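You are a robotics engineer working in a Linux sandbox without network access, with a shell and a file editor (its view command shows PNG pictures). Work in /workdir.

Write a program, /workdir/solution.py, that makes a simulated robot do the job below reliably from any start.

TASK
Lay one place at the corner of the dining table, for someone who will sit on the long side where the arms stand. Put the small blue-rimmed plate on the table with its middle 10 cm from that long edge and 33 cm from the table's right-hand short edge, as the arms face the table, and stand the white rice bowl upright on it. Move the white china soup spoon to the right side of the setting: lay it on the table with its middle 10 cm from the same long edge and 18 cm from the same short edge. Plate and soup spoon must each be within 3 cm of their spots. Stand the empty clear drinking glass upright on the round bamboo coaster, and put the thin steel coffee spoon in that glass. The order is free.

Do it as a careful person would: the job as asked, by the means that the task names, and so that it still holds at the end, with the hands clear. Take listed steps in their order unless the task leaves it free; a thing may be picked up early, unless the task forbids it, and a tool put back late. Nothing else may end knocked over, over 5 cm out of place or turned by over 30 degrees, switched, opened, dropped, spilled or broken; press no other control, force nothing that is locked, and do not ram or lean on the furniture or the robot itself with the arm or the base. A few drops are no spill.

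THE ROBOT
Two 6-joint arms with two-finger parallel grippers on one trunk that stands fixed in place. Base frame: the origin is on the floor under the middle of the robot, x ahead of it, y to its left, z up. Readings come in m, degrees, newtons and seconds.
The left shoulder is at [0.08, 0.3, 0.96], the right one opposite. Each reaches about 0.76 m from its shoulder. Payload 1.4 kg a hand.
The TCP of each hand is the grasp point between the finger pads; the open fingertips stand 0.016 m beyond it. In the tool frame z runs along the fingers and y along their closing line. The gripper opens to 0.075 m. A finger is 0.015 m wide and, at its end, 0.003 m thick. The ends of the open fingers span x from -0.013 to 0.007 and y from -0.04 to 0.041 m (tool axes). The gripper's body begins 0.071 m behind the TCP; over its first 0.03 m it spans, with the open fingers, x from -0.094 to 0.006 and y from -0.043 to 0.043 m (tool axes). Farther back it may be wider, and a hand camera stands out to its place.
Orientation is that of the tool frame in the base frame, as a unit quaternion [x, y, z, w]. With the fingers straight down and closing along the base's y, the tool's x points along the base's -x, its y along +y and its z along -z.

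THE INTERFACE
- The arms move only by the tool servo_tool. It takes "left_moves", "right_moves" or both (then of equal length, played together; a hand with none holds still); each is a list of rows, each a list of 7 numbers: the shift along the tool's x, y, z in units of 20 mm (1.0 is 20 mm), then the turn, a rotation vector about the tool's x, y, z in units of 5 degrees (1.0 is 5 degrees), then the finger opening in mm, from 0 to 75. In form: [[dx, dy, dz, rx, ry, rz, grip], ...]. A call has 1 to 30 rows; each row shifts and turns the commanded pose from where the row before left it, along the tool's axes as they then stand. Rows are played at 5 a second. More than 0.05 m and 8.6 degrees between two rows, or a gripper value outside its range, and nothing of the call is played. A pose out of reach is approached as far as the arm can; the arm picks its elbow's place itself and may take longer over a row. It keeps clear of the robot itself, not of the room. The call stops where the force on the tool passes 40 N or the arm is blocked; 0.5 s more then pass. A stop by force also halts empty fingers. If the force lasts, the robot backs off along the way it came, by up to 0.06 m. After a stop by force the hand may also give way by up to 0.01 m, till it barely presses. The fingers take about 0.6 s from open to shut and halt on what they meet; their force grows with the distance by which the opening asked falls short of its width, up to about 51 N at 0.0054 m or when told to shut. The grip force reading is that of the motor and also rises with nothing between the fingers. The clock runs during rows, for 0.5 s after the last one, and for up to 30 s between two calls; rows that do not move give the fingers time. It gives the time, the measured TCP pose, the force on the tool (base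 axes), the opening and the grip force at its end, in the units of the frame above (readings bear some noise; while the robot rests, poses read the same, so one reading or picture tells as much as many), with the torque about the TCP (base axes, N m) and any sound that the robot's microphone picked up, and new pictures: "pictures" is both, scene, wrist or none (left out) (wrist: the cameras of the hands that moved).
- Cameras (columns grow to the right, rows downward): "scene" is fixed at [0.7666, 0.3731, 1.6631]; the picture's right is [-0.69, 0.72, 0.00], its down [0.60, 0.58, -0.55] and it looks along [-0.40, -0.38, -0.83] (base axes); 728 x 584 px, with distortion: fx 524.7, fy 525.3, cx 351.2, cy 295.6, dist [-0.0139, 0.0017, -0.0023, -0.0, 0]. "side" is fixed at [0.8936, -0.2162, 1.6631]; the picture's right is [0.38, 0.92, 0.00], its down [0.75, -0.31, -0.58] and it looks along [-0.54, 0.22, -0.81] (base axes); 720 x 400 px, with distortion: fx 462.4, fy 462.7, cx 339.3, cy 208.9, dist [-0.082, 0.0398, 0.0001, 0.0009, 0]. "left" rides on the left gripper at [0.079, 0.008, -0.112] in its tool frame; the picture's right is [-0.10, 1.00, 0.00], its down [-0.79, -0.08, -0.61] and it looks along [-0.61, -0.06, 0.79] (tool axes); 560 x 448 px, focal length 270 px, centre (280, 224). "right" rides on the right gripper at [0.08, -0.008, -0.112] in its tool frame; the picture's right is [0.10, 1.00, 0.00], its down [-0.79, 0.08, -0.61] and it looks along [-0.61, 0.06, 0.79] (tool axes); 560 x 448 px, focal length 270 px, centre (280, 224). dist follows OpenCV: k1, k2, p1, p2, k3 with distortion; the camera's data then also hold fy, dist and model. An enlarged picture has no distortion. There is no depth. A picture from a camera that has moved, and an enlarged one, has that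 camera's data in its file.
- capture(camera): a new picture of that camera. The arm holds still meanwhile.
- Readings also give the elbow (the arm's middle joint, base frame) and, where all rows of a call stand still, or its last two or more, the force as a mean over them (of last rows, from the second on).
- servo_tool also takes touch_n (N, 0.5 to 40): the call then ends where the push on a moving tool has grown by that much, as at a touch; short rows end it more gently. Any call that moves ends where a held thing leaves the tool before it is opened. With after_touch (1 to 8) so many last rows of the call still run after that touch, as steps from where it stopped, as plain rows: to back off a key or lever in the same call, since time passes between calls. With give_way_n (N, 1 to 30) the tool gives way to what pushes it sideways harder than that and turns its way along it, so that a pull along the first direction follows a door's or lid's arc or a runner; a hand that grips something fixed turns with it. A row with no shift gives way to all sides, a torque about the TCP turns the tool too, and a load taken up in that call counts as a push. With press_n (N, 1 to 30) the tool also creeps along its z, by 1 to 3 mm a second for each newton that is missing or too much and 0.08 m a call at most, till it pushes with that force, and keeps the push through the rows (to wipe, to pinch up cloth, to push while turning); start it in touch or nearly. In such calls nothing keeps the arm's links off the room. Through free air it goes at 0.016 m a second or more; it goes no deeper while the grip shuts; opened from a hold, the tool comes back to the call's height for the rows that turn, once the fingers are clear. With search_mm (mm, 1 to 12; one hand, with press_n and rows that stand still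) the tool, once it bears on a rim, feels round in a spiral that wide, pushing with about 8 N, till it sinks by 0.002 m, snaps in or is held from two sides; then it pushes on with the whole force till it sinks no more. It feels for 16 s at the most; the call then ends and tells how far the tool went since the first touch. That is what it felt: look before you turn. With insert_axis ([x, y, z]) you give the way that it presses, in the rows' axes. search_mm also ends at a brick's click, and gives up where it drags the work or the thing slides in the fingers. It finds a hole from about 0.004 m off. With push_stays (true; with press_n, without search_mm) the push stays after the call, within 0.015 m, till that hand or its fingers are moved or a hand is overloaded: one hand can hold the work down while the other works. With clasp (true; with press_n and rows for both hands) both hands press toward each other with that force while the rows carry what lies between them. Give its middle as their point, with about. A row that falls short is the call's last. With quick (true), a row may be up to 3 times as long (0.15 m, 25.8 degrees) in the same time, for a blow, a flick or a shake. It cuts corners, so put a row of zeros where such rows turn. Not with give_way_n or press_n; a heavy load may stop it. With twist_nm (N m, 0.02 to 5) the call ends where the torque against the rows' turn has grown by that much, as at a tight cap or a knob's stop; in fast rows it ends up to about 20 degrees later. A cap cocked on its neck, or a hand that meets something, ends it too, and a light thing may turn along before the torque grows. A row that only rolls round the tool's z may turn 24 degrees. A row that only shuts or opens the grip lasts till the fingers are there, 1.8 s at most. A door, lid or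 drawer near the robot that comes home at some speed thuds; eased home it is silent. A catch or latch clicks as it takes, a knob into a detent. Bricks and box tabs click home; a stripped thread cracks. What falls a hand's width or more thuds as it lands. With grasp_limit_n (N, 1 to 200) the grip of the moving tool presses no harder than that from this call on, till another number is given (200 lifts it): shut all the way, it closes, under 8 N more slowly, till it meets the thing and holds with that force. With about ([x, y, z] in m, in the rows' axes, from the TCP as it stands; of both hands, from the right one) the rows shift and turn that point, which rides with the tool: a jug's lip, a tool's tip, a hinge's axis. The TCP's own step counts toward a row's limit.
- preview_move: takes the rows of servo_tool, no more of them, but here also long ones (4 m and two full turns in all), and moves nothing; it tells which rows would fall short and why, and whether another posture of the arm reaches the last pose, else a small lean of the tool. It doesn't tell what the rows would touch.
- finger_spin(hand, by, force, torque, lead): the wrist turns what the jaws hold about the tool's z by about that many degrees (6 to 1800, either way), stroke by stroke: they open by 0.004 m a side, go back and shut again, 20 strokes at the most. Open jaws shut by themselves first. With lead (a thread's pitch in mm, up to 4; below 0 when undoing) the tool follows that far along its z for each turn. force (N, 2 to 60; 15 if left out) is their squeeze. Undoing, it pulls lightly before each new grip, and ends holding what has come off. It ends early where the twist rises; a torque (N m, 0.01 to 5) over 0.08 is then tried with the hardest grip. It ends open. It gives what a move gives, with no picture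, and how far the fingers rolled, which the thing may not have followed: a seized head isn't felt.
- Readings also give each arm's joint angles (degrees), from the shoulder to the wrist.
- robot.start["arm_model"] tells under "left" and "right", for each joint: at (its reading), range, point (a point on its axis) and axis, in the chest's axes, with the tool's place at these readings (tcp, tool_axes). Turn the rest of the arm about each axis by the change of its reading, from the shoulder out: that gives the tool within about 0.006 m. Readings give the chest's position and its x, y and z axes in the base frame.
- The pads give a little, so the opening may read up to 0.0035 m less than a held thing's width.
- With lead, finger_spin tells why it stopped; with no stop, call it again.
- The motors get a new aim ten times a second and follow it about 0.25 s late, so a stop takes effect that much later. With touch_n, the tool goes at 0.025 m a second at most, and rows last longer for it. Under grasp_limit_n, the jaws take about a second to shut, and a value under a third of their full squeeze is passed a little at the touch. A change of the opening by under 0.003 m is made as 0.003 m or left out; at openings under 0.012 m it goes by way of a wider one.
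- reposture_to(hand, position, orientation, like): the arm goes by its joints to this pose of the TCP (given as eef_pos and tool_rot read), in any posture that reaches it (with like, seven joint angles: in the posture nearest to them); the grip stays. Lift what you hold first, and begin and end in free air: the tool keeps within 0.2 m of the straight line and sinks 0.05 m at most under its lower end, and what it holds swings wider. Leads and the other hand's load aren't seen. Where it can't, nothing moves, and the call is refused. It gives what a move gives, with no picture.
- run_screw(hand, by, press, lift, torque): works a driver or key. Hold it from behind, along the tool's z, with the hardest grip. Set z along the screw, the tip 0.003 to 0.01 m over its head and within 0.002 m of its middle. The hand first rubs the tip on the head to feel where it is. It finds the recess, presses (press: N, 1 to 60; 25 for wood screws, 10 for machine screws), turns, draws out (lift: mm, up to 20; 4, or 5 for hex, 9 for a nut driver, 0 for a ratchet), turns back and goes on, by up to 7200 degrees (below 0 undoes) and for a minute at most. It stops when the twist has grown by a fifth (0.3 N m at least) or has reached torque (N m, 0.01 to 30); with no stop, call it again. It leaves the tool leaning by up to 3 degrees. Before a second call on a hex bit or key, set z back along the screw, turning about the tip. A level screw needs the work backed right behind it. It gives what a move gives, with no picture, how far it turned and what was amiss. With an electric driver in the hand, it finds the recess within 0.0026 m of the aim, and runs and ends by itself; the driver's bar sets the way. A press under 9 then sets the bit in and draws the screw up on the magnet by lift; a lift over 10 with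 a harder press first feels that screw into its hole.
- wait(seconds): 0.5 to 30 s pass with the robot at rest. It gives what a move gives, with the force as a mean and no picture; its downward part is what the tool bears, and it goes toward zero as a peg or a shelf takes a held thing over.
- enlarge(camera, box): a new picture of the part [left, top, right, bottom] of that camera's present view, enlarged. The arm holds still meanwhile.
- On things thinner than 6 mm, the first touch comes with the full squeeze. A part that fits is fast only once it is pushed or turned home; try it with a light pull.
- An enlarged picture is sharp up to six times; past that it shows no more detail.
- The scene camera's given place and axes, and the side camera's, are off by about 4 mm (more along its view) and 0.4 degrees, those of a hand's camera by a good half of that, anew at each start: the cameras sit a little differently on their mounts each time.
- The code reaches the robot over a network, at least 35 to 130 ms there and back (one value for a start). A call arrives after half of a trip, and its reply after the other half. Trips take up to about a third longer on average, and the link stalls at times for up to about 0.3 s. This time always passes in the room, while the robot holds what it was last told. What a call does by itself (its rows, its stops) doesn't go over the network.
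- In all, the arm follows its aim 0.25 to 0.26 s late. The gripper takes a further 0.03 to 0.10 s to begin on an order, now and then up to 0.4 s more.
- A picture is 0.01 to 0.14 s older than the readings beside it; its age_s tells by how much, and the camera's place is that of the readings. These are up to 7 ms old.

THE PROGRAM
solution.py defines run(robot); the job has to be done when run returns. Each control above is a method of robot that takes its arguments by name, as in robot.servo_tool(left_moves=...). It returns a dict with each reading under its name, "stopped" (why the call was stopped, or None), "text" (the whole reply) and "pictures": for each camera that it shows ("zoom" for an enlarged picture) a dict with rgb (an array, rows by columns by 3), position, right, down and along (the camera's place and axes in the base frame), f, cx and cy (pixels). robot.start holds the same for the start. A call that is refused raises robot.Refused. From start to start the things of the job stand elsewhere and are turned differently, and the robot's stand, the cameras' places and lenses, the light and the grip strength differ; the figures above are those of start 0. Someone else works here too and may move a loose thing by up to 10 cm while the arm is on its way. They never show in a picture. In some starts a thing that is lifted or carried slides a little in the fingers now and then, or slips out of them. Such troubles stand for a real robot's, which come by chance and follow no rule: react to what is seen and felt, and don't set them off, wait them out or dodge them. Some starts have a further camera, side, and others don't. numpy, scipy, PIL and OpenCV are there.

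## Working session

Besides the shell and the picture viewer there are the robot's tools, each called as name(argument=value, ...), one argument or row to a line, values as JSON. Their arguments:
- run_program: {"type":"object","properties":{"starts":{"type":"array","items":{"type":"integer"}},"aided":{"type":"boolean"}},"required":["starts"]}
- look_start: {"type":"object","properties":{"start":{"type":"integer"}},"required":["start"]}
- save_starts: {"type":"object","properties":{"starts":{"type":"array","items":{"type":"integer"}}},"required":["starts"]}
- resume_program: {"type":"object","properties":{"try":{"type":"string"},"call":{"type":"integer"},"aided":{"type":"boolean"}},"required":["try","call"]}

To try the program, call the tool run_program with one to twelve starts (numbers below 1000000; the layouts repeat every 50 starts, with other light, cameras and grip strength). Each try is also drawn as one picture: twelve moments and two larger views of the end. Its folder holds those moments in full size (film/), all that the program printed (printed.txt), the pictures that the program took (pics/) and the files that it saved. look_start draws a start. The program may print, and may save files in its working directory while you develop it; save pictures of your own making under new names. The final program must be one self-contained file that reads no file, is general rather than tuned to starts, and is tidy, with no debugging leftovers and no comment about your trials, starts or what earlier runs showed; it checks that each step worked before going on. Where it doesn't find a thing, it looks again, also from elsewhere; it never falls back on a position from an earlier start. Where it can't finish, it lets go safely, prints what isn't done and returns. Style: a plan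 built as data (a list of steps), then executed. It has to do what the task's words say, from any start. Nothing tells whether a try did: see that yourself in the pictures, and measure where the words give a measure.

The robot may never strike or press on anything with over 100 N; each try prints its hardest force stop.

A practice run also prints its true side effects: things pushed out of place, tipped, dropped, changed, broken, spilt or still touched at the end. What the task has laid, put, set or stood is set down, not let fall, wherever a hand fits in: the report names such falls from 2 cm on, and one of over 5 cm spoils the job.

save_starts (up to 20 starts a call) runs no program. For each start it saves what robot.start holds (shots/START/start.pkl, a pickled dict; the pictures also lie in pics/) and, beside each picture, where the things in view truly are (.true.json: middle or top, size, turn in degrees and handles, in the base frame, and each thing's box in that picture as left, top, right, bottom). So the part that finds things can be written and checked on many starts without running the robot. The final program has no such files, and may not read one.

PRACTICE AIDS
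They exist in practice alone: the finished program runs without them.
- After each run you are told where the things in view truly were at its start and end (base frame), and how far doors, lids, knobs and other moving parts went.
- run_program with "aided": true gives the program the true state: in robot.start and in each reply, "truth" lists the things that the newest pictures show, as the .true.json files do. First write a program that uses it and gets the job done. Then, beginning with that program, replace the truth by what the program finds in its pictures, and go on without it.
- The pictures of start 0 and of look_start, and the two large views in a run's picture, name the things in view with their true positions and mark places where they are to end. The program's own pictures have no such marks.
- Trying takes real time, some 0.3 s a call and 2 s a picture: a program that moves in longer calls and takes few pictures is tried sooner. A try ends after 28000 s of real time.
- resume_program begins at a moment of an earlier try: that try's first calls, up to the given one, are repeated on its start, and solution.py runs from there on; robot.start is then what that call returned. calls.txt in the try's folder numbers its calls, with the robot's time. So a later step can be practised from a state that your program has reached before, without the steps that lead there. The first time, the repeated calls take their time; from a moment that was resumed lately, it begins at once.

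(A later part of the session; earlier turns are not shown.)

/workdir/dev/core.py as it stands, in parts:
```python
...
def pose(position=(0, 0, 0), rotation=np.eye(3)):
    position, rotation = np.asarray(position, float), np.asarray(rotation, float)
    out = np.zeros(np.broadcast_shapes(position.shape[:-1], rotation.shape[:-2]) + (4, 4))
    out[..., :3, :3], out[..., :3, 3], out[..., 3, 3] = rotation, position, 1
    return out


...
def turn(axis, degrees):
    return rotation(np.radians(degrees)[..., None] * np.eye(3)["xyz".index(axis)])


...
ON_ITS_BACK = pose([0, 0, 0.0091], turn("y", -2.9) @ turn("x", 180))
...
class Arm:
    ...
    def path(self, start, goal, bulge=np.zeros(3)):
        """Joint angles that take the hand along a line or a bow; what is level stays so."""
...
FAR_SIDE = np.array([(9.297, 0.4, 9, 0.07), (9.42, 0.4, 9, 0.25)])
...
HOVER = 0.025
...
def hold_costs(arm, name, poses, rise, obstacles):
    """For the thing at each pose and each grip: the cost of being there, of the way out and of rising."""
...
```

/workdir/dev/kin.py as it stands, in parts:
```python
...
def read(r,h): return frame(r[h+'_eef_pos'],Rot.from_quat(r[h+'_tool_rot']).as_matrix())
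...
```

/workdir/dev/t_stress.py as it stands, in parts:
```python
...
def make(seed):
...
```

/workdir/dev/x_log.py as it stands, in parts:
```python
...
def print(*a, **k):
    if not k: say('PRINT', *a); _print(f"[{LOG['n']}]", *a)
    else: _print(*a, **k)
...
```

View /workdir/view/g.png

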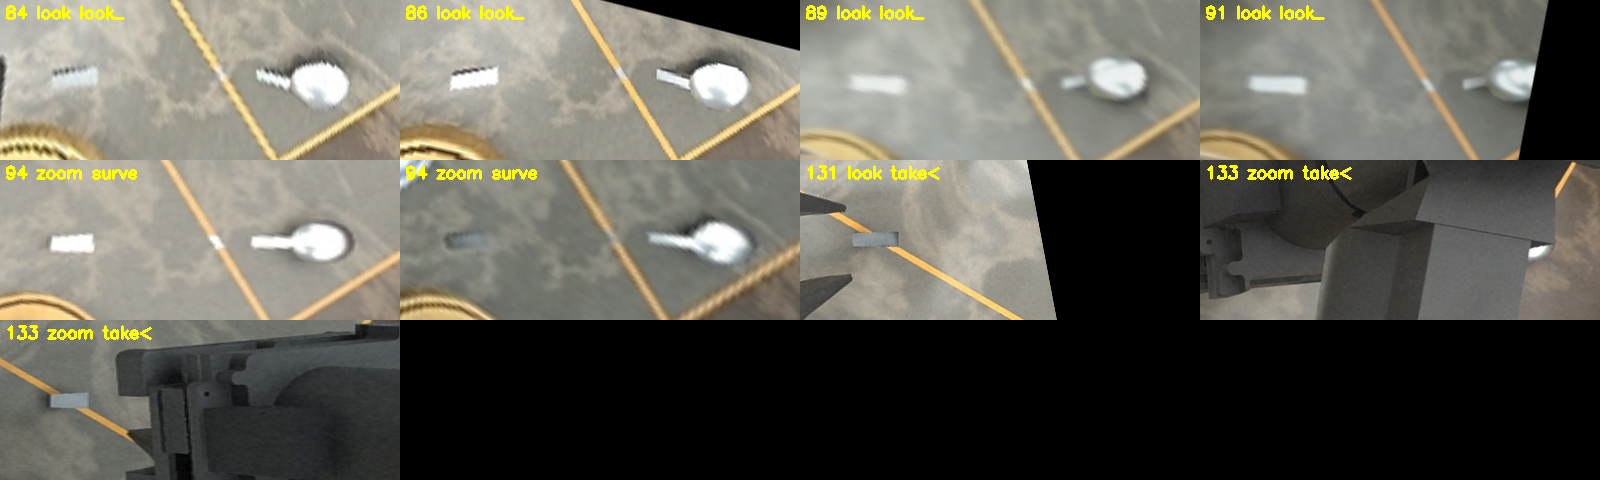

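```bash
cd /workdir && cat > /tmp/a4.py <<'E'
import glob,re,numpy as np
for f in sorted(glob.glob('/workdir/runs/*/log.txt')):
    L=open(f).read().split('\n')
    for i,l in enumerate(L):
        m=re.search(r'MOVED (.*) since \d+ \[ *(\S+) +(\S+) +(\S+) *\] yaw (\S+) (\S+)',l)
        if m and np.hypot(float(m[2]),float(m[3]))>25 and abs(float(m[4]))<2:
            short={'juice glass':'glass','china spoon':'soup spoon','small plate':'plate','child rice bowl':'bowl'}.get(m[1],m[1])
            nxt=next((re.search(r'true@\d+ (\[.*?\])',x)[1] for x in L[i:] if f' {short} ' in x and 'true@' in x),'')
            print(f.split('/')[-2],l[:5],short,m[2],m[3],'yaw',m[5],m[6],re.sub(' +',' ',nxt),L[i+1][12:30])
E
python /tmp/a4.py; cat > /tmp/a5.py <<'E'
import sys; sys.path.insert(0,'/workdir/dev')
from t_stress import *
for seed in (0,1,2,3,5):
    sc,r,c=make(seed); print(c)
    for name,rest in(('soup spoon',pose()),('coffee spoon',pose()),('coffee spoon',ON_ITS_BACK)):
        row=[]
        for x in(.02,.12,.15,.18,.21,.24,.27):
            P=np.array([pose([x,y,0],turn('z',h))@rest for y in(.15,.3,.45,.6) for h in range(0,360,30)])
            ok=np.min([hold_costs(a,name,P,HOVER,FAR_SIDE).min(1) for a in sc.arms],0)
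            row.append(f'{x}:{np.isfinite(ok).mean():.2f}')
        print('  ',name,int(rest[2,2]),*row)
E
python /tmp/a5.py
```

```text
008_start0 [  0  tea cup 0. 70. yaw 80.0 0.0  corner [ 356. -384
008_start0 [  1  tea cup 0. -70. yaw 0.0 80.0  l travel<park<free
008_start0 [  6  tea cup 0. 70. yaw 80.0 0.0  MOVED tea cup sinc
008_start0 [  6  tea cup 0. -70. yaw 0.0 80.0  MOVED tea cup sinc
008_start0 [  6  tea cup 68. 70. yaw 80.0 40.0  l travel<look_from
008_start0 [  7  tea cup -68. 0. yaw 40.0 0.0  MOVED tea cup sinc
008_start0 [  7  tea cup 0. -70. yaw 0.0 80.0  MOVED tea cup sinc
008_start0 [  7  tea cup 68. 70. yaw 80.0 40.0  l look 275 change 
008_start0 [  8  tea cup -68. 0. yaw 40.0 0.0  MOVED tea cup sinc
008_start0 [  8  tea cup 0. -70. yaw 0.0 80.0  MOVED tea cup sinc
008_start0 [  8  tea cup 68. 70. yaw 80.0 40.0  MOVED tea cup sinc
008_start0 [  8  tea cup 0. -70. yaw 40.0 120.0  l travel<look_from
008_start0 [  9  tea cup -68. 70. yaw 120.0 0.0  MOVED tea cup sinc
008_start0 [  9  tea cup 0. -70. yaw 0.0 80.0  MOVED tea cup sinc
008_start0 [  9  tea cup 68. 70. yaw 80.0 40.0  MOVED tea cup sinc
008_start0 [  9  tea cup 0. -70. yaw 40.0 120.0  l look 168 change 
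008_start0 [ 11  tea cup -68. 0. yaw 120.0 80.0  r travel<look_from
008_start0 [ 13  tea cup 0. 70. yaw 80.0 0.0  MOVED tea cup sinc
008_start0 [ 13  tea cup 68. -70. yaw 0.0 120.0  MOVED tea cup sinc
008_start0 [ 13  tea cup 0. 70. yaw 120.0 40.0  r travel<look_from
008_start0 [ 14  tea cup -68. -70. yaw 40.0 80.0  MOVED tea cup sinc
008_start0 [ 14  tea cup 0. 70. yaw 80.0 0.0  MOVED tea cup sinc
008_start0 [ 14  tea cup 68. -70. yaw 0.0 120.0  MOVED tea cup sinc
008_start0 [ 14  tea cup 0. 70. yaw 120.0 40.0  r look 200 change 
008_start0 [ 18  tea cup -68. -70. yaw 40.0 80.0  MOVED tea cup sinc
008_start0 [ 18  tea cup 0. 70. yaw 80.0 0.0  MOVED tea cup sinc
008_start0 [ 18  tea cup 68. -70. yaw 0.0 120.0  r travel<take<run 
008_start0 [ 19  tea cup -68. 0. yaw 120.0 80.0  MOVED tea cup sinc
008_start0 [ 19  tea cup 0. 70. yaw 80.0 0.0  MOVED tea cup sinc
008_start0 [ 19  tea cup 68. -70. yaw 0.0 120.0  r look 65 change [
008_start0 [ 20  tea cup -68. 0. yaw 120.0 80.0  MOVED tea cup sinc
008_start0 [ 20  tea cup 0. 70. yaw 80.0 0.0  MOVED tea cup sinc
008_start0 [ 20  tea cup 68. -70. yaw 0.0 120.0  MOVED tea cup sinc
008_start0 [ 21  tea cup -68. 0. yaw 120.0 80.0  MOVED tea cup sinc
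008_start0 [ 21  tea cup 0. 70. yaw 80.0 0.0  MOVED tea cup sinc
008_start0 [ 21  tea cup 68. -70. yaw 0.0 120.0     confirm _confir
008_start0 [ 22  tea cup -68. 0. yaw 120.0 80.0  MOVED tea cup sinc
008_start0 [ 22  tea cup 0. 70. yaw 80.0 0.0  MOVED tea cup sinc
008_start0 [ 22  tea cup 68. -70. yaw 0.0 120.0  r grip 0.075 w 75.
008_start0 [ 23  tea cup -68. 0. yaw 120.0 80.0  MOVED tea cup sinc
008_start0 [ 23  tea cup 0. 70. yaw 80.0 0.0  MOVED tea cup sinc
008_start0 [ 23  tea cup 68. -70. yaw 0.0 120.0  r go<take<run at [
008_start0 [ 24  tea cup -68. 0. yaw 120.0 80.0  MOVED tea cup sinc
008_start0 [ 24  tea cup 0. 70. yaw 80.0 0.0  MOVED tea cup sinc
008_start0 [ 24  tea cup 68. -70. yaw 0.0 120.0  r go<settle<take a
008_start0 [ 25  tea cup -68. 0. yaw 120.0 80.0  MOVED tea cup sinc
008_start0 [ 25  tea cup 68. 0. yaw 80.0 120.0  MOVED tea cup sinc
008_start0 [ 25  tea cup -68. 70. yaw 120.0 0.0  MOVED tea cup sinc
008_start0 [ 25  tea cup 68. 0. yaw 0.0 40.0  r go<take<run at [
008_start0 [ 26  tea cup -68. -70. yaw 40.0 80.0  MOVED tea cup sinc
008_start0 [ 26  tea cup 68. 0. yaw 80.0 120.0  MOVED tea cup sinc
008_start0 [ 26  tea cup -68. 70. yaw 120.0 0.0  MOVED tea cup sinc
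008_start0 [ 26  tea cup 68. 0. yaw 0.0 40.0  r grip 0 w 67.8 N 
008_start0 [ 27  tea cup -68. -70. yaw 40.0 80.0  MOVED tea cup sinc
008_start0 [ 27  tea cup 68. 0. yaw 80.0 120.0  MOVED tea cup sinc
008_start0 [ 27  tea cup -68. 70. yaw 120.0 0.0  MOVED tea cup sinc
008_start0 [ 27  tea cup 68. 0. yaw 0.0 40.0  r go<take<run at [
008_start0 [ 28  tea cup -68. -70. yaw 40.0 80.0  MOVED tea cup sinc
008_start0 [ 28  tea cup 0. 70. yaw 80.0 0.0  MOVED tea cup sinc
008_start0 [ 28  tea cup 68. -70. yaw 0.0 120.0  MOVED tea cup sinc
008_start0 [ 28  tea cup 0. 70. yaw 120.0 40.0  r travel<put<run a
008_start0 [ 29  tea cup -68. -70. yaw 40.0 80.0  MOVED tea cup sinc
008_start0 [ 29  tea cup 0. 70. yaw 80.0 0.0  MOVED tea cup sinc
008_start0 [ 29  tea cup 68. -70. yaw 0.0 120.0  MOVED tea cup sinc
008_start0 [ 29  tea cup 0. 70. yaw 120.0 40.0  r look 102 change 
008_start0 [ 30  tea cup -68. -70. yaw 40.0 80.0  MOVED tea cup sinc
008_start0 [ 30  tea cup 0. 70. yaw 80.0 0.0  MOVED tea cup sinc
008_start0 [ 30  tea cup 68. -70. yaw 0.0 120.0  MOVED tea cup sinc
008_start0 [ 30  tea cup 0. 70. yaw 120.0 40.0  MOVED tea cup sinc
008_start0 [ 31  tea cup -68. -70. yaw 40.0 80.0  MOVED tea cup sinc
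008_start0 [ 31  tea cup 0. 70. yaw 80.0 0.0  MOVED tea cup sinc
008_start0 [ 31  tea cup 68. -70. yaw 0.0 120.0  MOVED tea cup sinc
008_start0 [ 31  tea cup 0. 70. yaw 120.0 40.0     confirm _confir
008_start0 [ 32  tea cup -68. -70. yaw 40.0 80.0  MOVED tea cup sinc
008_start0 [ 32  tea cup 0. 70. yaw 80.0 0.0  MOVED tea cup sinc
008_start0 [ 32  tea cup 68. -70. yaw 0.0 120.0  MOVED tea cup sinc
008_start0 [ 32  tea cup 0. 70. yaw 120.0 40.0  r go<settle<put at
008_start0 [ 33  tea cup -68. -70. yaw 40.0 80.0  MOVED tea cup sinc
008_start0 [ 33  tea cup 0. 70. yaw 80.0 0.0  MOVED tea cup sinc
008_start0 [ 33  tea cup 68. -70. yaw 0.0 120.0  MOVED tea cup sinc
008_start0 [ 33  tea cup 0. 70. yaw 120.0 40.0  r go<settle<put at
008_start0 [ 34  tea cup -68. -70. yaw 40.0 80.0  MOVED tea cup sinc
008_start0 [ 34  tea cup 0. 70. yaw 80.0 0.0  MOVED tea cup sinc
008_start0 [ 34  tea cup 68. -70. yaw 0.0 120.0  MOVED tea cup sinc
008_start0 [ 34  tea cup 0. 70. yaw 120.0 40.0  r go<set_down<put 
008_start0 [ 35  tea cup -68. -70. yaw 40.0 80.0  MOVED tea cup sinc
008_start0 [ 35  tea cup 0. 70. yaw 80.0 0.0  MOVED tea cup sinc
008_start0 [ 35  tea cup 68. -70. yaw 0.0 120.0  MOVED tea cup sinc
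008_start0 [ 35  tea cup 0. 70. yaw 120.0 40.0  MOVED tea cup sinc
008_start0 [ 36  tea cup -68. -70. yaw 40.0 80.0  MOVED tea cup sinc
008_start0 [ 36  tea cup 0. 70. yaw 80.0 0.0  MOVED tea cup sinc
008_start0 [ 36  tea cup 68. -70. yaw 0.0 120.0  MOVED tea cup sinc
008_start0 [ 36  tea cup 0. 70. yaw 120.0 40.0  r grip 0.075 w 75.
008_start0 [ 37  tea cup -68. -70. yaw 40.0 80.0  MOVED tea cup sinc
008_start0 [ 37  tea cup 0. 70. yaw 80.0 0.0  MOVED tea cup sinc
008_start0 [ 37  tea cup 68. -70. yaw 0.0 120.0  MOVED tea cup sinc
008_start0 [ 37  tea cup 0. 70. yaw 120.0 40.0  r go<let_go<set_do
008_start0 [ 38  tea cup -68. -70. yaw 40.0 80.0  MOVED tea cup sinc
008_start0 [ 38  tea cup 0. 70. yaw 80.0 0.0  MOVED tea cup sinc
008_start0 [ 38  tea cup 68. -70. yaw 0.0 120.0  MOVED tea cup sinc
008_start0 [ 38  tea cup 0. 70. yaw 120.0 40.0  r go<park<free_han
008_start0 [ 42  tea cup -68. -70. yaw 40.0 80.0  MOVED tea cup sinc
008_start0 [ 42  tea cup 0. 70. yaw 80.0 0.0  MOVED tea cup sinc
008_start0 [ 42  tea cup 68. -70. yaw 0.0 120.0  MOVED tea cup sinc
008_start0 [ 42  tea cup 0. 70. yaw 120.0 40.0  r travel<take<run 
008_start0 [ 43  tea cup -68. -70. yaw 40.0 80.0  MOVED tea cup sinc
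008_start0 [ 43  tea cup 0. 70. yaw 80.0 0.0  MOVED tea cup sinc
008_start0 [ 43  tea cup 68. -70. yaw 0.0 120.0  MOVED tea cup sinc
008_start0 [ 43  tea cup 0. 70. yaw 120.0 40.0  r look 79 change [
008_start0 [ 44  tea cup -68. -70. yaw 40.0 80.0  MOVED tea cup sinc
008_start0 [ 44  tea cup 0. 70. yaw 80.0 0.0  MOVED tea cup sinc
008_start0 [ 44  tea cup 68. -70. yaw 0.0 120.0  MOVED tea cup sinc
008_start0 [ 44  tea cup 0. 70. yaw 120.0 40.0  MOVED tea cup sinc
008_start0 [ 45  tea cup -68. -70. yaw 40.0 80.0  MOVED tea cup sinc
008_start0 [ 45  tea cup 0. 70. yaw 80.0 0.0  MOVED tea cup sinc
008_start0 [ 45  tea cup 68. -70. yaw 0.0 120.0  MOVED tea cup sinc
008_start0 [ 45  tea cup 0. 70. yaw 120.0 40.0     confirm _confir
008_start0 [ 46  tea cup -68. -70. yaw 40.0 80.0  MOVED tea cup sinc
008_start0 [ 46  tea cup 0. 70. yaw 80.0 0.0  MOVED tea cup sinc
008_start0 [ 46  tea cup 68. -70. yaw 0.0 120.0  MOVED tea cup sinc
008_start0 [ 46  tea cup 0. 70. yaw 120.0 40.0  r grip 0.026 w 26.
008_start0 [ 47  tea cup -68. -70. yaw 40.0 80.0  MOVED tea cup sinc
008_start0 [ 47  tea cup 0. 70. yaw 80.0 0.0  MOVED tea cup sinc
008_start0 [ 47  tea cup 68. -70. yaw 0.0 120.0  MOVED tea cup sinc
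008_start0 [ 47  tea cup 0. 70. yaw 120.0 40.0  r go<take<run at [
008_start0 [ 48  tea cup -68. -70. yaw 40.0 80.0  MOVED tea cup sinc
008_start0 [ 48  tea cup 0. 70. yaw 80.0 0.0  MOVED tea cup sinc
008_start0 [ 48  tea cup 68. -70. yaw 0.0 120.0  MOVED tea cup sinc
008_start0 [ 48  tea cup 0. 70. yaw 120.0 40.0  r go<take<run at [
008_start0 [ 49  tea cup -68. -70. yaw 40.0 80.0  MOVED tea cup sinc
008_start0 [ 49  tea cup 0. 70. yaw 80.0 0.0  MOVED tea cup sinc
008_start0 [ 49  tea cup 68. -70. yaw 0.0 120.0  MOVED tea cup sinc
008_start0 [ 49  tea cup 0. 70. yaw 120.0 40.0  r grip 0 w 5.9 N 5
008_start0 [ 50  tea cup -68. -70. yaw 40.0 80.0  MOVED tea cup sinc
008_start0 [ 50  tea cup 0. 70. yaw 80.0 0.0  MOVED tea cup sinc
008_start0 [ 50  tea cup 68. -70. yaw 0.0 120.0  MOVED tea cup sinc
008_start0 [ 50  tea cup 0. 70. yaw 120.0 40.0  r go<take<run at [
008_start0 [ 51  tea cup -68. -70. yaw 40.0 80.0  MOVED tea cup sinc
008_start0 [ 51  tea cup 0. 70. yaw 80.0 0.0  MOVED tea cup sinc
008_start0 [ 51  tea cup 68. -70. yaw 0.0 120.0  MOVED tea cup sinc
008_start0 [ 51  tea cup 0. 70. yaw 120.0 40.0  r travel<put<run a
008_start0 [ 52  tea cup -68. -70. yaw 40.0 80.0  MOVED tea cup sinc
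008_start0 [ 52  tea cup 0. 70. yaw 80.0 0.0  MOVED tea cup sinc
008_start0 [ 52  tea cup 68. -70. yaw 0.0 120.0  MOVED tea cup sinc
008_start0 [ 52  tea cup 0. 70. yaw 120.0 40.0  MOVED tea cup sinc
008_start0 [ 53  tea cup -68. -70. yaw 40.0 80.0  MOVED tea cup sinc
008_start0 [ 53  tea cup 0. 70. yaw 80.0 0.0  MOVED tea cup sinc
008_start0 [ 53  tea cup 68. -70. yaw 0.0 120.0  MOVED tea cup sinc
008_start0 [ 53  tea cup 0. 70. yaw 120.0 40.0  r travel<put<run a
008_start0 [ 54  tea cup -68. -70. yaw 40.0 80.0  MOVED tea cup sinc
008_start0 [ 54  tea cup 0. 70. yaw 80.0 0.0  MOVED tea cup sinc
008_start0 [ 54  tea cup 68. -70. yaw 0.0 120.0  MOVED tea cup sinc
008_start0 [ 54  tea cup 0. 70. yaw 120.0 40.0  r look 0 change [0
008_start0 [ 55  tea cup -68. -70. yaw 40.0 80.0  MOVED tea cup sinc
008_start0 [ 55  tea cup 0. 70. yaw 80.0 0.0  MOVED tea cup sinc
008_start0 [ 55  tea cup 68. -70. yaw 0.0 120.0  MOVED tea cup sinc
008_start0 [ 55  tea cup 0. 70. yaw 120.0 40.0  MOVED tea cup sinc
008_start0 [ 56  tea cup -68. -70. yaw 40.0 80.0  MOVED tea cup sinc
008_start0 [ 56  tea cup 0. 70. yaw 80.0 0.0  MOVED tea cup sinc
008_start0 [ 56  tea cup 68. -70. yaw 0.0 120.0  MOVED tea cup sinc
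008_start0 [ 56  tea cup 0. 70. yaw 120.0 40.0     confirm _confir
008_start0 [ 57  tea cup -68. -70. yaw 40.0 80.0  MOVED tea cup sinc
008_start0 [ 57  tea cup 0. 70. yaw 80.0 0.0  MOVED tea cup sinc
008_start0 [ 57  tea cup 68. -70. yaw 0.0 120.0  MOVED tea cup sinc
008_start0 [ 57  tea cup 0. 70. yaw 120.0 40.0  r go<settle<put at
008_start0 [ 58  tea cup -68. -70. yaw 40.0 80.0  MOVED tea cup sinc
008_start0 [ 58  tea cup 0. 70. yaw 80.0 0.0  MOVED tea cup sinc
008_start0 [ 58  tea cup 68. -70. yaw 0.0 120.0  MOVED tea cup sinc
008_start0 [ 58  tea cup 0. 70. yaw 120.0 40.0  r go<set_down<put 
008_start0 [ 59  tea cup -68. -70. yaw 40.0 80.0  MOVED tea cup sinc
008_start0 [ 59  tea cup 0. 70. yaw 80.0 0.0  MOVED tea cup sinc
008_start0 [ 59  tea cup 68. -70. yaw 0.0 120.0  MOVED tea cup sinc
008_start0 [ 59  tea cup 0. 70. yaw 120.0 40.0  MOVED tea cup sinc
008_start0 [ 60  tea cup -68. -70. yaw 40.0 80.0  MOVED tea cup sinc
008_start0 [ 60  tea cup 0. 70. yaw 80.0 0.0  MOVED tea cup sinc
008_start0 [ 60  tea cup 68. -70. yaw 0.0 120.0  MOVED tea cup sinc
008_start0 [ 60  tea cup 0. 70. yaw 120.0 40.0  r grip 0.026 w 25.
008_start0 [ 61  tea cup -68. -70. yaw 40.0 80.0  MOVED tea cup sinc
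008_start0 [ 61  tea cup 0. 70. yaw 80.0 0.0  MOVED tea cup sinc
008_start0 [ 61  tea cup 68. -70. yaw 0.0 120.0  MOVED tea cup sinc
008_start0 [ 61  tea cup 0. 70. yaw 120.0 40.0  r go<let_go<set_do
008_start0 [ 67  tea cup -68. 0. yaw 40.0 0.0  MOVED tea cup sinc
008_start0 [ 67  tea cup 0. -70. yaw 0.0 80.0  MOVED tea cup sinc
008_start0 [ 67  tea cup 68. 70. yaw 80.0 40.0  MOVED tea cup sinc
008_start0 [ 67  tea cup 0. -70. yaw 40.0 120.0  r travel<take<run 
008_start0 [ 68  tea cup -68. 70. yaw 120.0 0.0  MOVED tea cup sinc
008_start0 [ 68  tea cup 0. -70. yaw 0.0 80.0  MOVED tea cup sinc
008_start0 [ 68  tea cup 68. 70. yaw 80.0 40.0  MOVED tea cup sinc
008_start0 [ 68  tea cup 0. -70. yaw 40.0 120.0  r look 83 change [
008_start0 [ 69  tea cup -68. 70. yaw 120.0 0.0  MOVED tea cup sinc
008_start0 [ 69  tea cup 0. -70. yaw 0.0 80.0  MOVED tea cup sinc
008_start0 [ 69  tea cup 68. 70. yaw 80.0 40.0  MOVED tea cup sinc
008_start0 [ 69  tea cup 0. -70. yaw 40.0 120.0  MOVED tea cup sinc
008_start0 [ 70  tea cup -68. 70. yaw 120.0 0.0  MOVED tea cup sinc
008_start0 [ 70  tea cup 0. -70. yaw 0.0 80.0  MOVED tea cup sinc
008_start0 [ 70  tea cup 68. 70. yaw 80.0 40.0  MOVED tea cup sinc
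008_start0 [ 70  tea cup 0. -70. yaw 40.0 120.0     confirm _confir
008_start0 [ 71  tea cup -68. 70. yaw 120.0 0.0  MOVED tea cup sinc
008_start0 [ 71  tea cup 0. -70. yaw 0.0 80.0  MOVED tea cup sinc
008_start0 [ 71  tea cup 68. 70. yaw 80.0 40.0  MOVED tea cup sinc
008_start0 [ 71  tea cup 0. -70. yaw 40.0 120.0  r grip 0.03 w 30.5
008_start0 [ 72  tea cup -68. 70. yaw 120.0 0.0  MOVED tea cup sinc
008_start0 [ 72  tea cup 0. -70. yaw 0.0 80.0  MOVED tea cup sinc
008_start0 [ 72  tea cup 68. 70. yaw 80.0 40.0  MOVED tea cup sinc
008_start0 [ 72  tea cup 0. -70. yaw 40.0 120.0  r go<take<run at [
008_start0 [ 73  tea cup -68. 70. yaw 120.0 0.0  MOVED tea cup sinc
008_start0 [ 73  tea cup 0. -70. yaw 0.0 80.0  MOVED tea cup sinc
008_start0 [ 73  tea cup 68. 70. yaw 80.0 40.0  MOVED tea cup sinc
008_start0 [ 73  tea cup 0. -70. yaw 40.0 120.0  r go<settle<take a
008_start0 [ 74  tea cup -68. 70. yaw 120.0 0.0  MOVED tea cup sinc
008_start0 [ 74  tea cup 0. -70. yaw 0.0 80.0  MOVED tea cup sinc
008_start0 [ 74  tea cup 68. 70. yaw 80.0 40.0  MOVED tea cup sinc
008_start0 [ 74  tea cup 0. -70. yaw 40.0 120.0  r go<settle<take a
008_start0 [ 75  tea cup -68. 70. yaw 120.0 0.0  MOVED tea cup sinc
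008_start0 [ 75  tea cup 0. -70. yaw 0.0 80.0  MOVED tea cup sinc
008_start0 [ 75  tea cup 68. 70. yaw 80.0 40.0  MOVED tea cup sinc
008_start0 [ 75  tea cup 0. -70. yaw 40.0 120.0  r go<settle<take a
008_start0 [ 76  tea cup -68. 70. yaw 120.0 0.0  MOVED tea cup sinc
008_start0 [ 76  tea cup 0. -70. yaw 0.0 80.0  MOVED tea cup sinc
008_start0 [ 76  tea cup 68. 70. yaw 80.0 40.0  MOVED tea cup sinc
008_start0 [ 76  tea cup 0. -70. yaw 40.0 120.0  r go<take<run at [
008_start0 [ 77  tea cup -68. 70. yaw 120.0 0.0  MOVED tea cup sinc
008_start0 [ 77  tea cup 0. -70. yaw 0.0 80.0  MOVED tea cup sinc
008_start0 [ 77  tea cup 68. 70. yaw 80.0 40.0  MOVED tea cup sinc
< truncated lines 225-1311 >
...change [
008_start2 [101  tea cup -68. -70. yaw 40.0 80.0  MOVED tea cup sinc
008_start2 [101  tea cup 0. 70. yaw 80.0 0.0  MOVED tea cup sinc
008_start2 [101  tea cup 68. -70. yaw 0.0 120.0  MOVED tea cup sinc
008_start2 [101  tea cup 0. 70. yaw 120.0 40.0  MOVED tea cup sinc
008_start2 [102  tea cup -68. -70. yaw 40.0 80.0  MOVED tea cup sinc
008_start2 [102  tea cup 0. 70. yaw 80.0 0.0  MOVED tea cup sinc
008_start2 [102  tea cup 68. -70. yaw 0.0 120.0  MOVED tea cup sinc
008_start2 [102  tea cup 0. 70. yaw 120.0 40.0     confirm _confir
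008_start2 [103  tea cup -68. -70. yaw 40.0 80.0  MOVED tea cup sinc
008_start2 [103  tea cup 0. 70. yaw 80.0 0.0  MOVED tea cup sinc
008_start2 [103  tea cup 68. -70. yaw 0.0 120.0  MOVED tea cup sinc
008_start2 [103  tea cup 0. 70. yaw 120.0 40.0  l go<settle<put at
008_start2 [104  tea cup -68. -70. yaw 40.0 80.0  MOVED tea cup sinc
008_start2 [104  tea cup 0. 70. yaw 80.0 0.0  MOVED tea cup sinc
008_start2 [104  tea cup 68. -70. yaw 0.0 120.0  MOVED tea cup sinc
008_start2 [104  tea cup 0. 70. yaw 120.0 40.0  l go<settle<put at
008_start2 [105  tea cup -68. -70. yaw 40.0 80.0  MOVED tea cup sinc
008_start2 [105  tea cup 0. 70. yaw 80.0 0.0  MOVED tea cup sinc
008_start2 [105  tea cup 68. -70. yaw 0.0 120.0  MOVED tea cup sinc
008_start2 [105  tea cup 0. 70. yaw 120.0 40.0  l go<set_down<put 
008_start2 [106  tea cup -68. -70. yaw 40.0 80.0  MOVED tea cup sinc
008_start2 [106  tea cup 0. 70. yaw 80.0 0.0  MOVED tea cup sinc
008_start2 [106  tea cup 68. -70. yaw 0.0 120.0  MOVED tea cup sinc
008_start2 [106  tea cup 0. 70. yaw 120.0 40.0  MOVED tea cup sinc
008_start2 [107  tea cup -68. -70. yaw 40.0 80.0  MOVED tea cup sinc
008_start2 [107  tea cup 0. 70. yaw 80.0 0.0  MOVED tea cup sinc
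008_start2 [107  tea cup 68. -70. yaw 0.0 120.0  MOVED tea cup sinc
008_start2 [107  tea cup 0. 70. yaw 120.0 40.0  l grip 0.015 w 14.
008_start2 [108  tea cup -68. 0. yaw 40.0 0.0  MOVED tea cup sinc
008_start2 [108  tea cup 0. -70. yaw 0.0 80.0  MOVED tea cup sinc
008_start2 [108  tea cup 68. 70. yaw 80.0 40.0  MOVED tea cup sinc
008_start2 [108  tea cup 0. -70. yaw 40.0 120.0  l go<let_go<set_do
008_start2 [109  tea cup -68. 70. yaw 120.0 0.0  MOVED tea cup sinc
008_start2 [109  tea cup 0. -70. yaw 0.0 80.0  MOVED tea cup sinc
008_start2 [109  tea cup 68. 70. yaw 80.0 40.0  MOVED tea cup sinc
008_start2 [109  tea cup 0. -70. yaw 40.0 120.0  l go<park<free_han
008_start2 [115  tea cup -68. 70. yaw 120.0 0.0  MOVED tea cup sinc
008_start2 [115  tea cup 0. -70. yaw 0.0 80.0  MOVED tea cup sinc
008_start2 [115  tea cup 68. 70. yaw 80.0 40.0  l travel<look_from
008_start2 [116  tea cup -68. 0. yaw 40.0 0.0  MOVED tea cup sinc
008_start2 [116  tea cup 0. -70. yaw 0.0 80.0  MOVED tea cup sinc
008_start2 [116  tea cup 68. 70. yaw 80.0 40.0  l look 258 change 
008_start2 [117  tea cup -68. 0. yaw 40.0 0.0  MOVED tea cup sinc
008_start2 [117  tea cup 0. -70. yaw 0.0 80.0  MOVED tea cup sinc
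008_start2 [117  tea cup 68. 70. yaw 80.0 40.0  MOVED tea cup sinc
008_start2 [117  tea cup 0. -70. yaw 40.0 120.0  l travel<look_from
008_start2 [118  tea cup -68. 70. yaw 120.0 0.0  MOVED tea cup sinc
008_start2 [118  tea cup 0. -70. yaw 0.0 80.0  MOVED tea cup sinc
008_start2 [118  tea cup 68. 70. yaw 80.0 40.0  MOVED tea cup sinc
008_start2 [118  tea cup 0. -70. yaw 40.0 120.0  l look 178 change 
008_start2 [120  tea cup -68. 0. yaw 120.0 80.0  MOVED tea cup sinc
008_start2 [120  tea cup 0. 70. yaw 80.0 0.0  r travel<look_from
008_start2 [121  tea cup 0. -70. yaw 0.0 80.0  MOVED tea cup sinc
008_start2 [121  tea cup 0. 70. yaw 80.0 0.0  r look 134 change 
008_start2 [122  tea cup 0. -70. yaw 0.0 80.0  MOVED tea cup sinc
008_start2 [122  tea cup 0. 70. yaw 80.0 0.0  MOVED tea cup sinc
008_start2 [122  tea cup 68. -70. yaw 0.0 120.0  MOVED tea cup sinc
008_start2 [122  tea cup 0. 70. yaw 120.0 40.0  r travel<look_from
008_start2 [123  tea cup -68. -70. yaw 40.0 80.0  MOVED tea cup sinc
008_start2 [123  tea cup 0. 70. yaw 80.0 0.0  MOVED tea cup sinc
008_start2 [123  tea cup 68. -70. yaw 0.0 120.0  MOVED tea cup sinc
008_start2 [123  tea cup 0. 70. yaw 120.0 40.0  r look 137 change 
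008_start2 [127  tea cup -68. -70. yaw 40.0 80.0  MOVED tea cup sinc
008_start2 [127  tea cup 68. 0. yaw 80.0 120.0  MOVED tea cup sinc
008_start2 [127  tea cup -68. 70. yaw 120.0 0.0  MOVED tea cup sinc
008_start2 [127  tea cup 68. 0. yaw 0.0 40.0  r travel<take<run 
008_start2 [128  tea cup -68. -70. yaw 40.0 80.0  MOVED tea cup sinc
008_start2 [128  tea cup 68. 0. yaw 80.0 120.0  MOVED tea cup sinc
008_start2 [128  tea cup -68. 70. yaw 120.0 0.0  MOVED tea cup sinc
008_start2 [128  tea cup 68. 0. yaw 0.0 40.0  r look 137 change 
008_start2 [129  tea cup -68. -70. yaw 40.0 80.0  MOVED tea cup sinc
008_start2 [129  tea cup 68. 0. yaw 80.0 120.0  MOVED tea cup sinc
008_start2 [129  tea cup -68. 70. yaw 120.0 0.0  MOVED tea cup sinc
008_start2 [129  tea cup 68. 0. yaw 0.0 40.0  MOVED tea cup sinc
008_start2 [130  tea cup -68. -70. yaw 40.0 80.0  MOVED tea cup sinc
008_start2 [130  tea cup 68. 0. yaw 80.0 120.0  MOVED tea cup sinc
008_start2 [130  tea cup -68. 70. yaw 120.0 0.0  MOVED tea cup sinc
008_start2 [130  tea cup 68. 0. yaw 0.0 40.0     confirm _confir
008_start2 [131  tea cup -68. -70. yaw 40.0 80.0  MOVED tea cup sinc
008_start2 [131  tea cup 68. 0. yaw 80.0 120.0  MOVED tea cup sinc
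008_start2 [131  tea cup -68. 70. yaw 120.0 0.0  MOVED tea cup sinc
008_start2 [131  tea cup 68. 0. yaw 0.0 40.0  r grip 0.024 w 24.
008_start2 [132  tea cup -68. -70. yaw 40.0 80.0  MOVED tea cup sinc
008_start2 [132  tea cup 68. 0. yaw 80.0 120.0  MOVED tea cup sinc
008_start2 [132  tea cup -68. 70. yaw 120.0 0.0  MOVED tea cup sinc
008_start2 [132  tea cup 68. 0. yaw 0.0 40.0  r go<take<run at [
008_start2 [133  tea cup -68. -70. yaw 40.0 80.0  MOVED tea cup sinc
008_start2 [133  tea cup 68. 0. yaw 80.0 120.0  MOVED tea cup sinc
008_start2 [133  tea cup -68. 70. yaw 120.0 0.0  MOVED tea cup sinc
008_start2 [133  tea cup 68. 0. yaw 0.0 40.0  r go<take<run at [
008_start2 [134  tea cup -68. -70. yaw 40.0 80.0  MOVED tea cup sinc
008_start2 [134  tea cup 68. 0. yaw 80.0 120.0  MOVED tea cup sinc
008_start2 [134  tea cup -68. 70. yaw 120.0 0.0  MOVED tea cup sinc
008_start2 [134  tea cup 68. 0. yaw 0.0 40.0  r grip 0 w 6.9 N 5
008_start2 [135  tea cup -68. -70. yaw 40.0 80.0  MOVED tea cup sinc
008_start2 [135  tea cup 68. 0. yaw 80.0 120.0  MOVED tea cup sinc
008_start2 [135  tea cup -68. 70. yaw 120.0 0.0  MOVED tea cup sinc
008_start2 [135  tea cup 68. 0. yaw 0.0 40.0  r go<take<run at [
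008_start2 [136  tea cup -68. -70. yaw 40.0 80.0  MOVED tea cup sinc
008_start2 [136  tea cup 68. 0. yaw 80.0 120.0  MOVED tea cup sinc
008_start2 [136  tea cup -68. 70. yaw 120.0 0.0  MOVED tea cup sinc
008_start2 [136  tea cup 68. 0. yaw 0.0 40.0  r travel<put<run a
008_start2 [137  tea cup -68. -70. yaw 40.0 80.0  MOVED tea cup sinc
008_start2 [137  tea cup 0. 70. yaw 80.0 0.0  MOVED tea cup sinc
008_start2 [137  tea cup 68. -70. yaw 0.0 120.0  MOVED tea cup sinc
008_start2 [137  tea cup 0. 70. yaw 120.0 40.0  r travel<put<run a
008_start2 [138  tea cup -68. -70. yaw 40.0 80.0  MOVED tea cup sinc
008_start2 [138  tea cup 0. 70. yaw 80.0 0.0  MOVED tea cup sinc
008_start2 [138  tea cup 68. -70. yaw 0.0 120.0  MOVED tea cup sinc
008_start2 [138  tea cup 0. 70. yaw 120.0 40.0  r travel<put<run a
008_start2 [139  tea cup -68. -70. yaw 40.0 80.0  MOVED tea cup sinc
008_start2 [139  tea cup 0. 70. yaw 80.0 0.0  MOVED tea cup sinc
008_start2 [139  tea cup 68. -70. yaw 0.0 120.0  MOVED tea cup sinc
008_start2 [139  tea cup 0. 70. yaw 120.0 40.0  r look 114 change 
008_start2 [140  tea cup -68. -70. yaw 40.0 80.0  MOVED tea cup sinc
008_start2 [140  tea cup 0. 70. yaw 80.0 0.0  MOVED tea cup sinc
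008_start2 [140  tea cup 68. -70. yaw 0.0 120.0  MOVED tea cup sinc
008_start2 [140  tea cup 0. 70. yaw 120.0 40.0  MOVED tea cup sinc
008_start2 [141  tea cup -68. -70. yaw 40.0 80.0  MOVED tea cup sinc
008_start2 [141  tea cup 0. 70. yaw 80.0 0.0  MOVED tea cup sinc
008_start2 [141  tea cup 68. -70. yaw 0.0 120.0  MOVED tea cup sinc
008_start2 [141  tea cup 0. 70. yaw 120.0 40.0     confirm _confir
008_start2 [142  tea cup -68. -70. yaw 40.0 80.0  MOVED tea cup sinc
008_start2 [142  tea cup 0. 70. yaw 80.0 0.0  MOVED tea cup sinc
008_start2 [142  tea cup 68. -70. yaw 0.0 120.0  MOVED tea cup sinc
008_start2 [142  tea cup 0. 70. yaw 120.0 40.0  r go<set_down<put 
008_start2 [143  tea cup -68. -70. yaw 40.0 80.0  MOVED tea cup sinc
008_start2 [143  tea cup 0. 70. yaw 80.0 0.0  MOVED tea cup sinc
008_start2 [143  tea cup 68. -70. yaw 0.0 120.0  MOVED tea cup sinc
008_start2 [143  tea cup 0. 70. yaw 120.0 40.0  MOVED tea cup sinc
008_start2 [144  tea cup -68. -70. yaw 40.0 80.0  MOVED tea cup sinc
008_start2 [144  tea cup 0. 70. yaw 80.0 0.0  MOVED tea cup sinc
008_start2 [144  tea cup 68. -70. yaw 0.0 120.0  MOVED tea cup sinc
008_start2 [144  tea cup 0. 70. yaw 120.0 40.0  r grip 0.024 w 23.
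008_start2 [145  tea cup -68. -70. yaw 40.0 80.0  MOVED tea cup sinc
008_start2 [145  tea cup 0. 70. yaw 80.0 0.0  MOVED tea cup sinc
008_start2 [145  tea cup 68. -70. yaw 0.0 120.0  MOVED tea cup sinc
008_start2 [145  tea cup 0. 70. yaw 120.0 40.0  r go<let_go<set_do
008_start2 [146  tea cup -68. -70. yaw 40.0 80.0  MOVED tea cup sinc
008_start2 [146  tea cup 0. 70. yaw 80.0 0.0  MOVED tea cup sinc
008_start2 [146  tea cup 68. -70. yaw 0.0 120.0  MOVED tea cup sinc
008_start2 [146  tea cup 0. 70. yaw 120.0 40.0  r go<park<free_han
008_start2 [152  tea cup -68. 0. yaw 40.0 0.0  MOVED tea cup sinc
008_start2 [152  tea cup 0. -70. yaw 0.0 80.0  MOVED tea cup sinc
008_start2 [152  tea cup 68. 70. yaw 80.0 40.0  l travel<look_from
008_start2 [153  tea cup -68. 0. yaw 40.0 0.0  MOVED tea cup sinc
008_start2 [153  tea cup 0. -70. yaw 0.0 80.0  MOVED tea cup sinc
008_start2 [153  tea cup 68. 70. yaw 80.0 40.0  l look 239 change 
008_start2 [154  tea cup -68. 0. yaw 40.0 0.0  MOVED tea cup sinc
008_start2 [154  tea cup 0. -70. yaw 0.0 80.0  MOVED tea cup sinc
008_start2 [154  tea cup 68. 70. yaw 80.0 40.0  MOVED tea cup sinc
008_start2 [154  tea cup 0. -70. yaw 40.0 120.0  l travel<look_from
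008_start2 [155  tea cup -68. 70. yaw 120.0 0.0  MOVED tea cup sinc
008_start2 [155  tea cup 0. -70. yaw 0.0 80.0  MOVED tea cup sinc
008_start2 [155  tea cup 68. 70. yaw 80.0 40.0  MOVED tea cup sinc
008_start2 [155  tea cup 0. -70. yaw 40.0 120.0  l look 171 change 
008_start2 [157  tea cup -68. 0. yaw 120.0 80.0  MOVED tea cup sinc
008_start2 [157  tea cup 0. 70. yaw 80.0 0.0  r travel<look_from
008_start2 [158  tea cup 0. -70. yaw 0.0 80.0  MOVED tea cup sinc
008_start2 [158  tea cup 0. 70. yaw 80.0 0.0  r look 156 change 
008_start2 [159  tea cup 0. -70. yaw 0.0 80.0  MOVED tea cup sinc
008_start2 [159  tea cup 0. 70. yaw 80.0 0.0  MOVED tea cup sinc
008_start2 [159  tea cup 68. -70. yaw 0.0 120.0  MOVED tea cup sinc
008_start2 [159  tea cup 0. 70. yaw 120.0 40.0  r travel<look_from
008_start2 [160  tea cup -68. -70. yaw 40.0 80.0  MOVED tea cup sinc
008_start2 [160  tea cup 0. 70. yaw 80.0 0.0  MOVED tea cup sinc
008_start2 [160  tea cup 68. -70. yaw 0.0 120.0  MOVED tea cup sinc
008_start2 [160  tea cup 0. 70. yaw 120.0 40.0  r look 170 change 
009_start3 [136  bowl -43. -61. yaw 154.0 153.0 [183. 87. 28.] r travel<take<take
009_start5 [ 57  coffee spoon 9. -24. yaw 72.0 72.0 [ 68. 116. 5.] r travel<take<take
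009_start6 [135  bowl 32. 42. yaw -66.0 -67.0 [254. 198. 28.] r travel<take<take
009_start8 [135  plate 12. 58. yaw 0.0 1.0 [225. 621. 11.] l travel<take<take
010_start14 [ 44  coffee spoon 47. -24. yaw 43.0 44.0 [113. 262. 5.] r travel<take<take
010_start15 [ 18  glass 88. 30. yaw -28.0 -28.0 [127. 113. 43.] r travel<take<take
010_start17 [ 18  glass 86. -7. yaw 100.0 101.0 [240. 54. 43.] r travel<take<take
010_start18 [ 18  glass 45. -45. yaw 8.0 8.0 [112. 80. 43.] l travel<take<take
010_start20 [ 45  coffee spoon -4. 52. yaw 24.0 21.0 [ 99. 343. 5.] l travel<take<take
015_start23 [ 43  coffee spoon 17. -57. yaw 1.0 1.0 [122. 284. 5.] l travel<take<take
015_start23 [ 45  coffee spoon 8. -26. yaw 1.0 -1.0 [122. 284. 5.]    confirm take<ta
015_start27 [ 30  coffee spoon -3. 28. yaw -64.0 -59.0 [104. 290. 5.] r travel<put<run a
015_start28 [ 79  soup spoon -25. -44. yaw 90.0 91.0 [100. 318. 9.] r travel<take<take
015_start29 [ 19  glass 52. 32. yaw 104.0 104.0 [120. 183. 43.] l travel<take<take
015_start30 [ 19  glass 68. 23. yaw -71.0 -71.0 [178. 82. 43.] l travel<take<take
015_start31 [ 68  coffee spoon -35. -86. yaw -60.0 -60.0 [ 54. 123. 5.] r travel<take<take
019_start27 [ 61  coffee spoon 13. 89. yaw -64.0 -63.0 [120. 351. 5.] r travel<take<take
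019_start30 [108  soup spoon 49. 43. yaw 90.0 86.0 [ 88. 514. 9.] r travel<take<take
021_start10031 [ 19  glass -19. 64. yaw 90.0 91.0 [45. 95. 43.] r travel<take<take
021_start11037 [ 61  coffee spoon 55. 30. yaw 82.0 85.0 [ 92. 235. 5.] r travel<take<take
021_start39 [ 57  coffee spoon 20. -91. yaw -84.0 -83.0 [ 39. 213. 5.] r travel<take<take
021_start4009 [116  soup spoon -12. 92. yaw 90.0 91.0 [ 39. 525. 9.] l travel<take<take
021_start7018 [134  soup spoon 43. -16. yaw 90.0 88.0 [100. 494. 9.] r travel<take<take
025_start1002 [ 58  bowl -30. 87. yaw 14.0 15.0 [204. 214. 28.] r travel<take<take
025_start1004 [ 19  glass 43. 27. yaw 145.0 145.0 [269. 80. 43.] r travel<take<take
025_start1008 [ 19  glass 14. -55. yaw 147.0 147.0 [83. 69. 43.] l travel<take<take
025_start1010 [222  soup spoon 42. 67. yaw 56.0 57.0 [115. 400. 9.] r travel<take<take
[ 0.41 -0.33]
   soup spoon 1 0.02:1.00 0.12:1.00 0.15:1.00 0.18:0.85 0.21:0.77 0.24:0.71 0.27:0.42
   coffee spoon 1 0.02:1.00 0.12:1.00 0.15:1.00 0.18:0.88 0.21:0.77 0.24:0.73 0.27:0.54
   coffee spoon 0 0.02:1.00 0.12:1.00 0.15:1.00 0.18:0.88 0.21:0.79 0.24:0.77 0.27:0.67
[ 0.36 -0.33]
   soup spoon 1 0.02:1.00 0.12:1.00 0.15:1.00 0.18:1.00 0.21:1.00 0.24:0.81 0.27:0.48
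   coffee spoon 1 0.02:1.00 0.12:1.00 0.15:1.00 0.18:1.00 0.21:1.00 0.24:0.83 0.27:0.77
   coffee spoon 0 0.02:1.00 0.12:1.00 0.15:1.00 0.18:1.00 0.21:1.00 0.24:0.83 0.27:0.81
[ 0.41 -0.38]
   soup spoon 1 0.02:1.00 0.12:1.00 0.15:1.00 0.18:0.90 0.21:0.79 0.24:0.67 0.27:0.42
   coffee spoon 1 0.02:1.00 0.12:1.00 0.15:1.00 0.18:0.92 0.21:0.83 0.24:0.69 0.27:0.56
   coffee spoon 0 0.02:1.00 0.12:1.00 0.15:1.00 0.18:0.92 0.21:0.83 0.24:0.73 0.27:0.69
[ 0.41 -0.38]
   soup spoon 1 0.02:1.00 0.12:1.00 0.15:1.00 0.18:0.90 0.21:0.79 0.24:0.67 0.27:0.42
   coffee spoon 1 0.02:1.00 0.12:1.00 0.15:1.00 0.18:0.90 0.21:0.81 0.24:0.69 0.27:0.52
   coffee spoon 0 0.02:1.00 0.12:1.00 0.15:1.00 0.18:0.92 0.21:0.83 0.24:0.73 0.27:0.67
[ 0.41 -0.28]
   soup spoon 1 0.02:1.00 0.12:1.00 0.15:1.00 0.18:0.81 0.21:0.77 0.24:0.69 0.27:0.38
   coffee spoon 1 0.02:1.00 0.12:1.00 0.15:1.00 0.18:0.83 0.21:0.77 0.24:0.73 0.27:0.54
   coffee spoon 0 0.02:1.00 0.12:1.00 0.15:1.00 0.18:0.83 0.21:0.81 0.24:0.77 0.27:0.65
```

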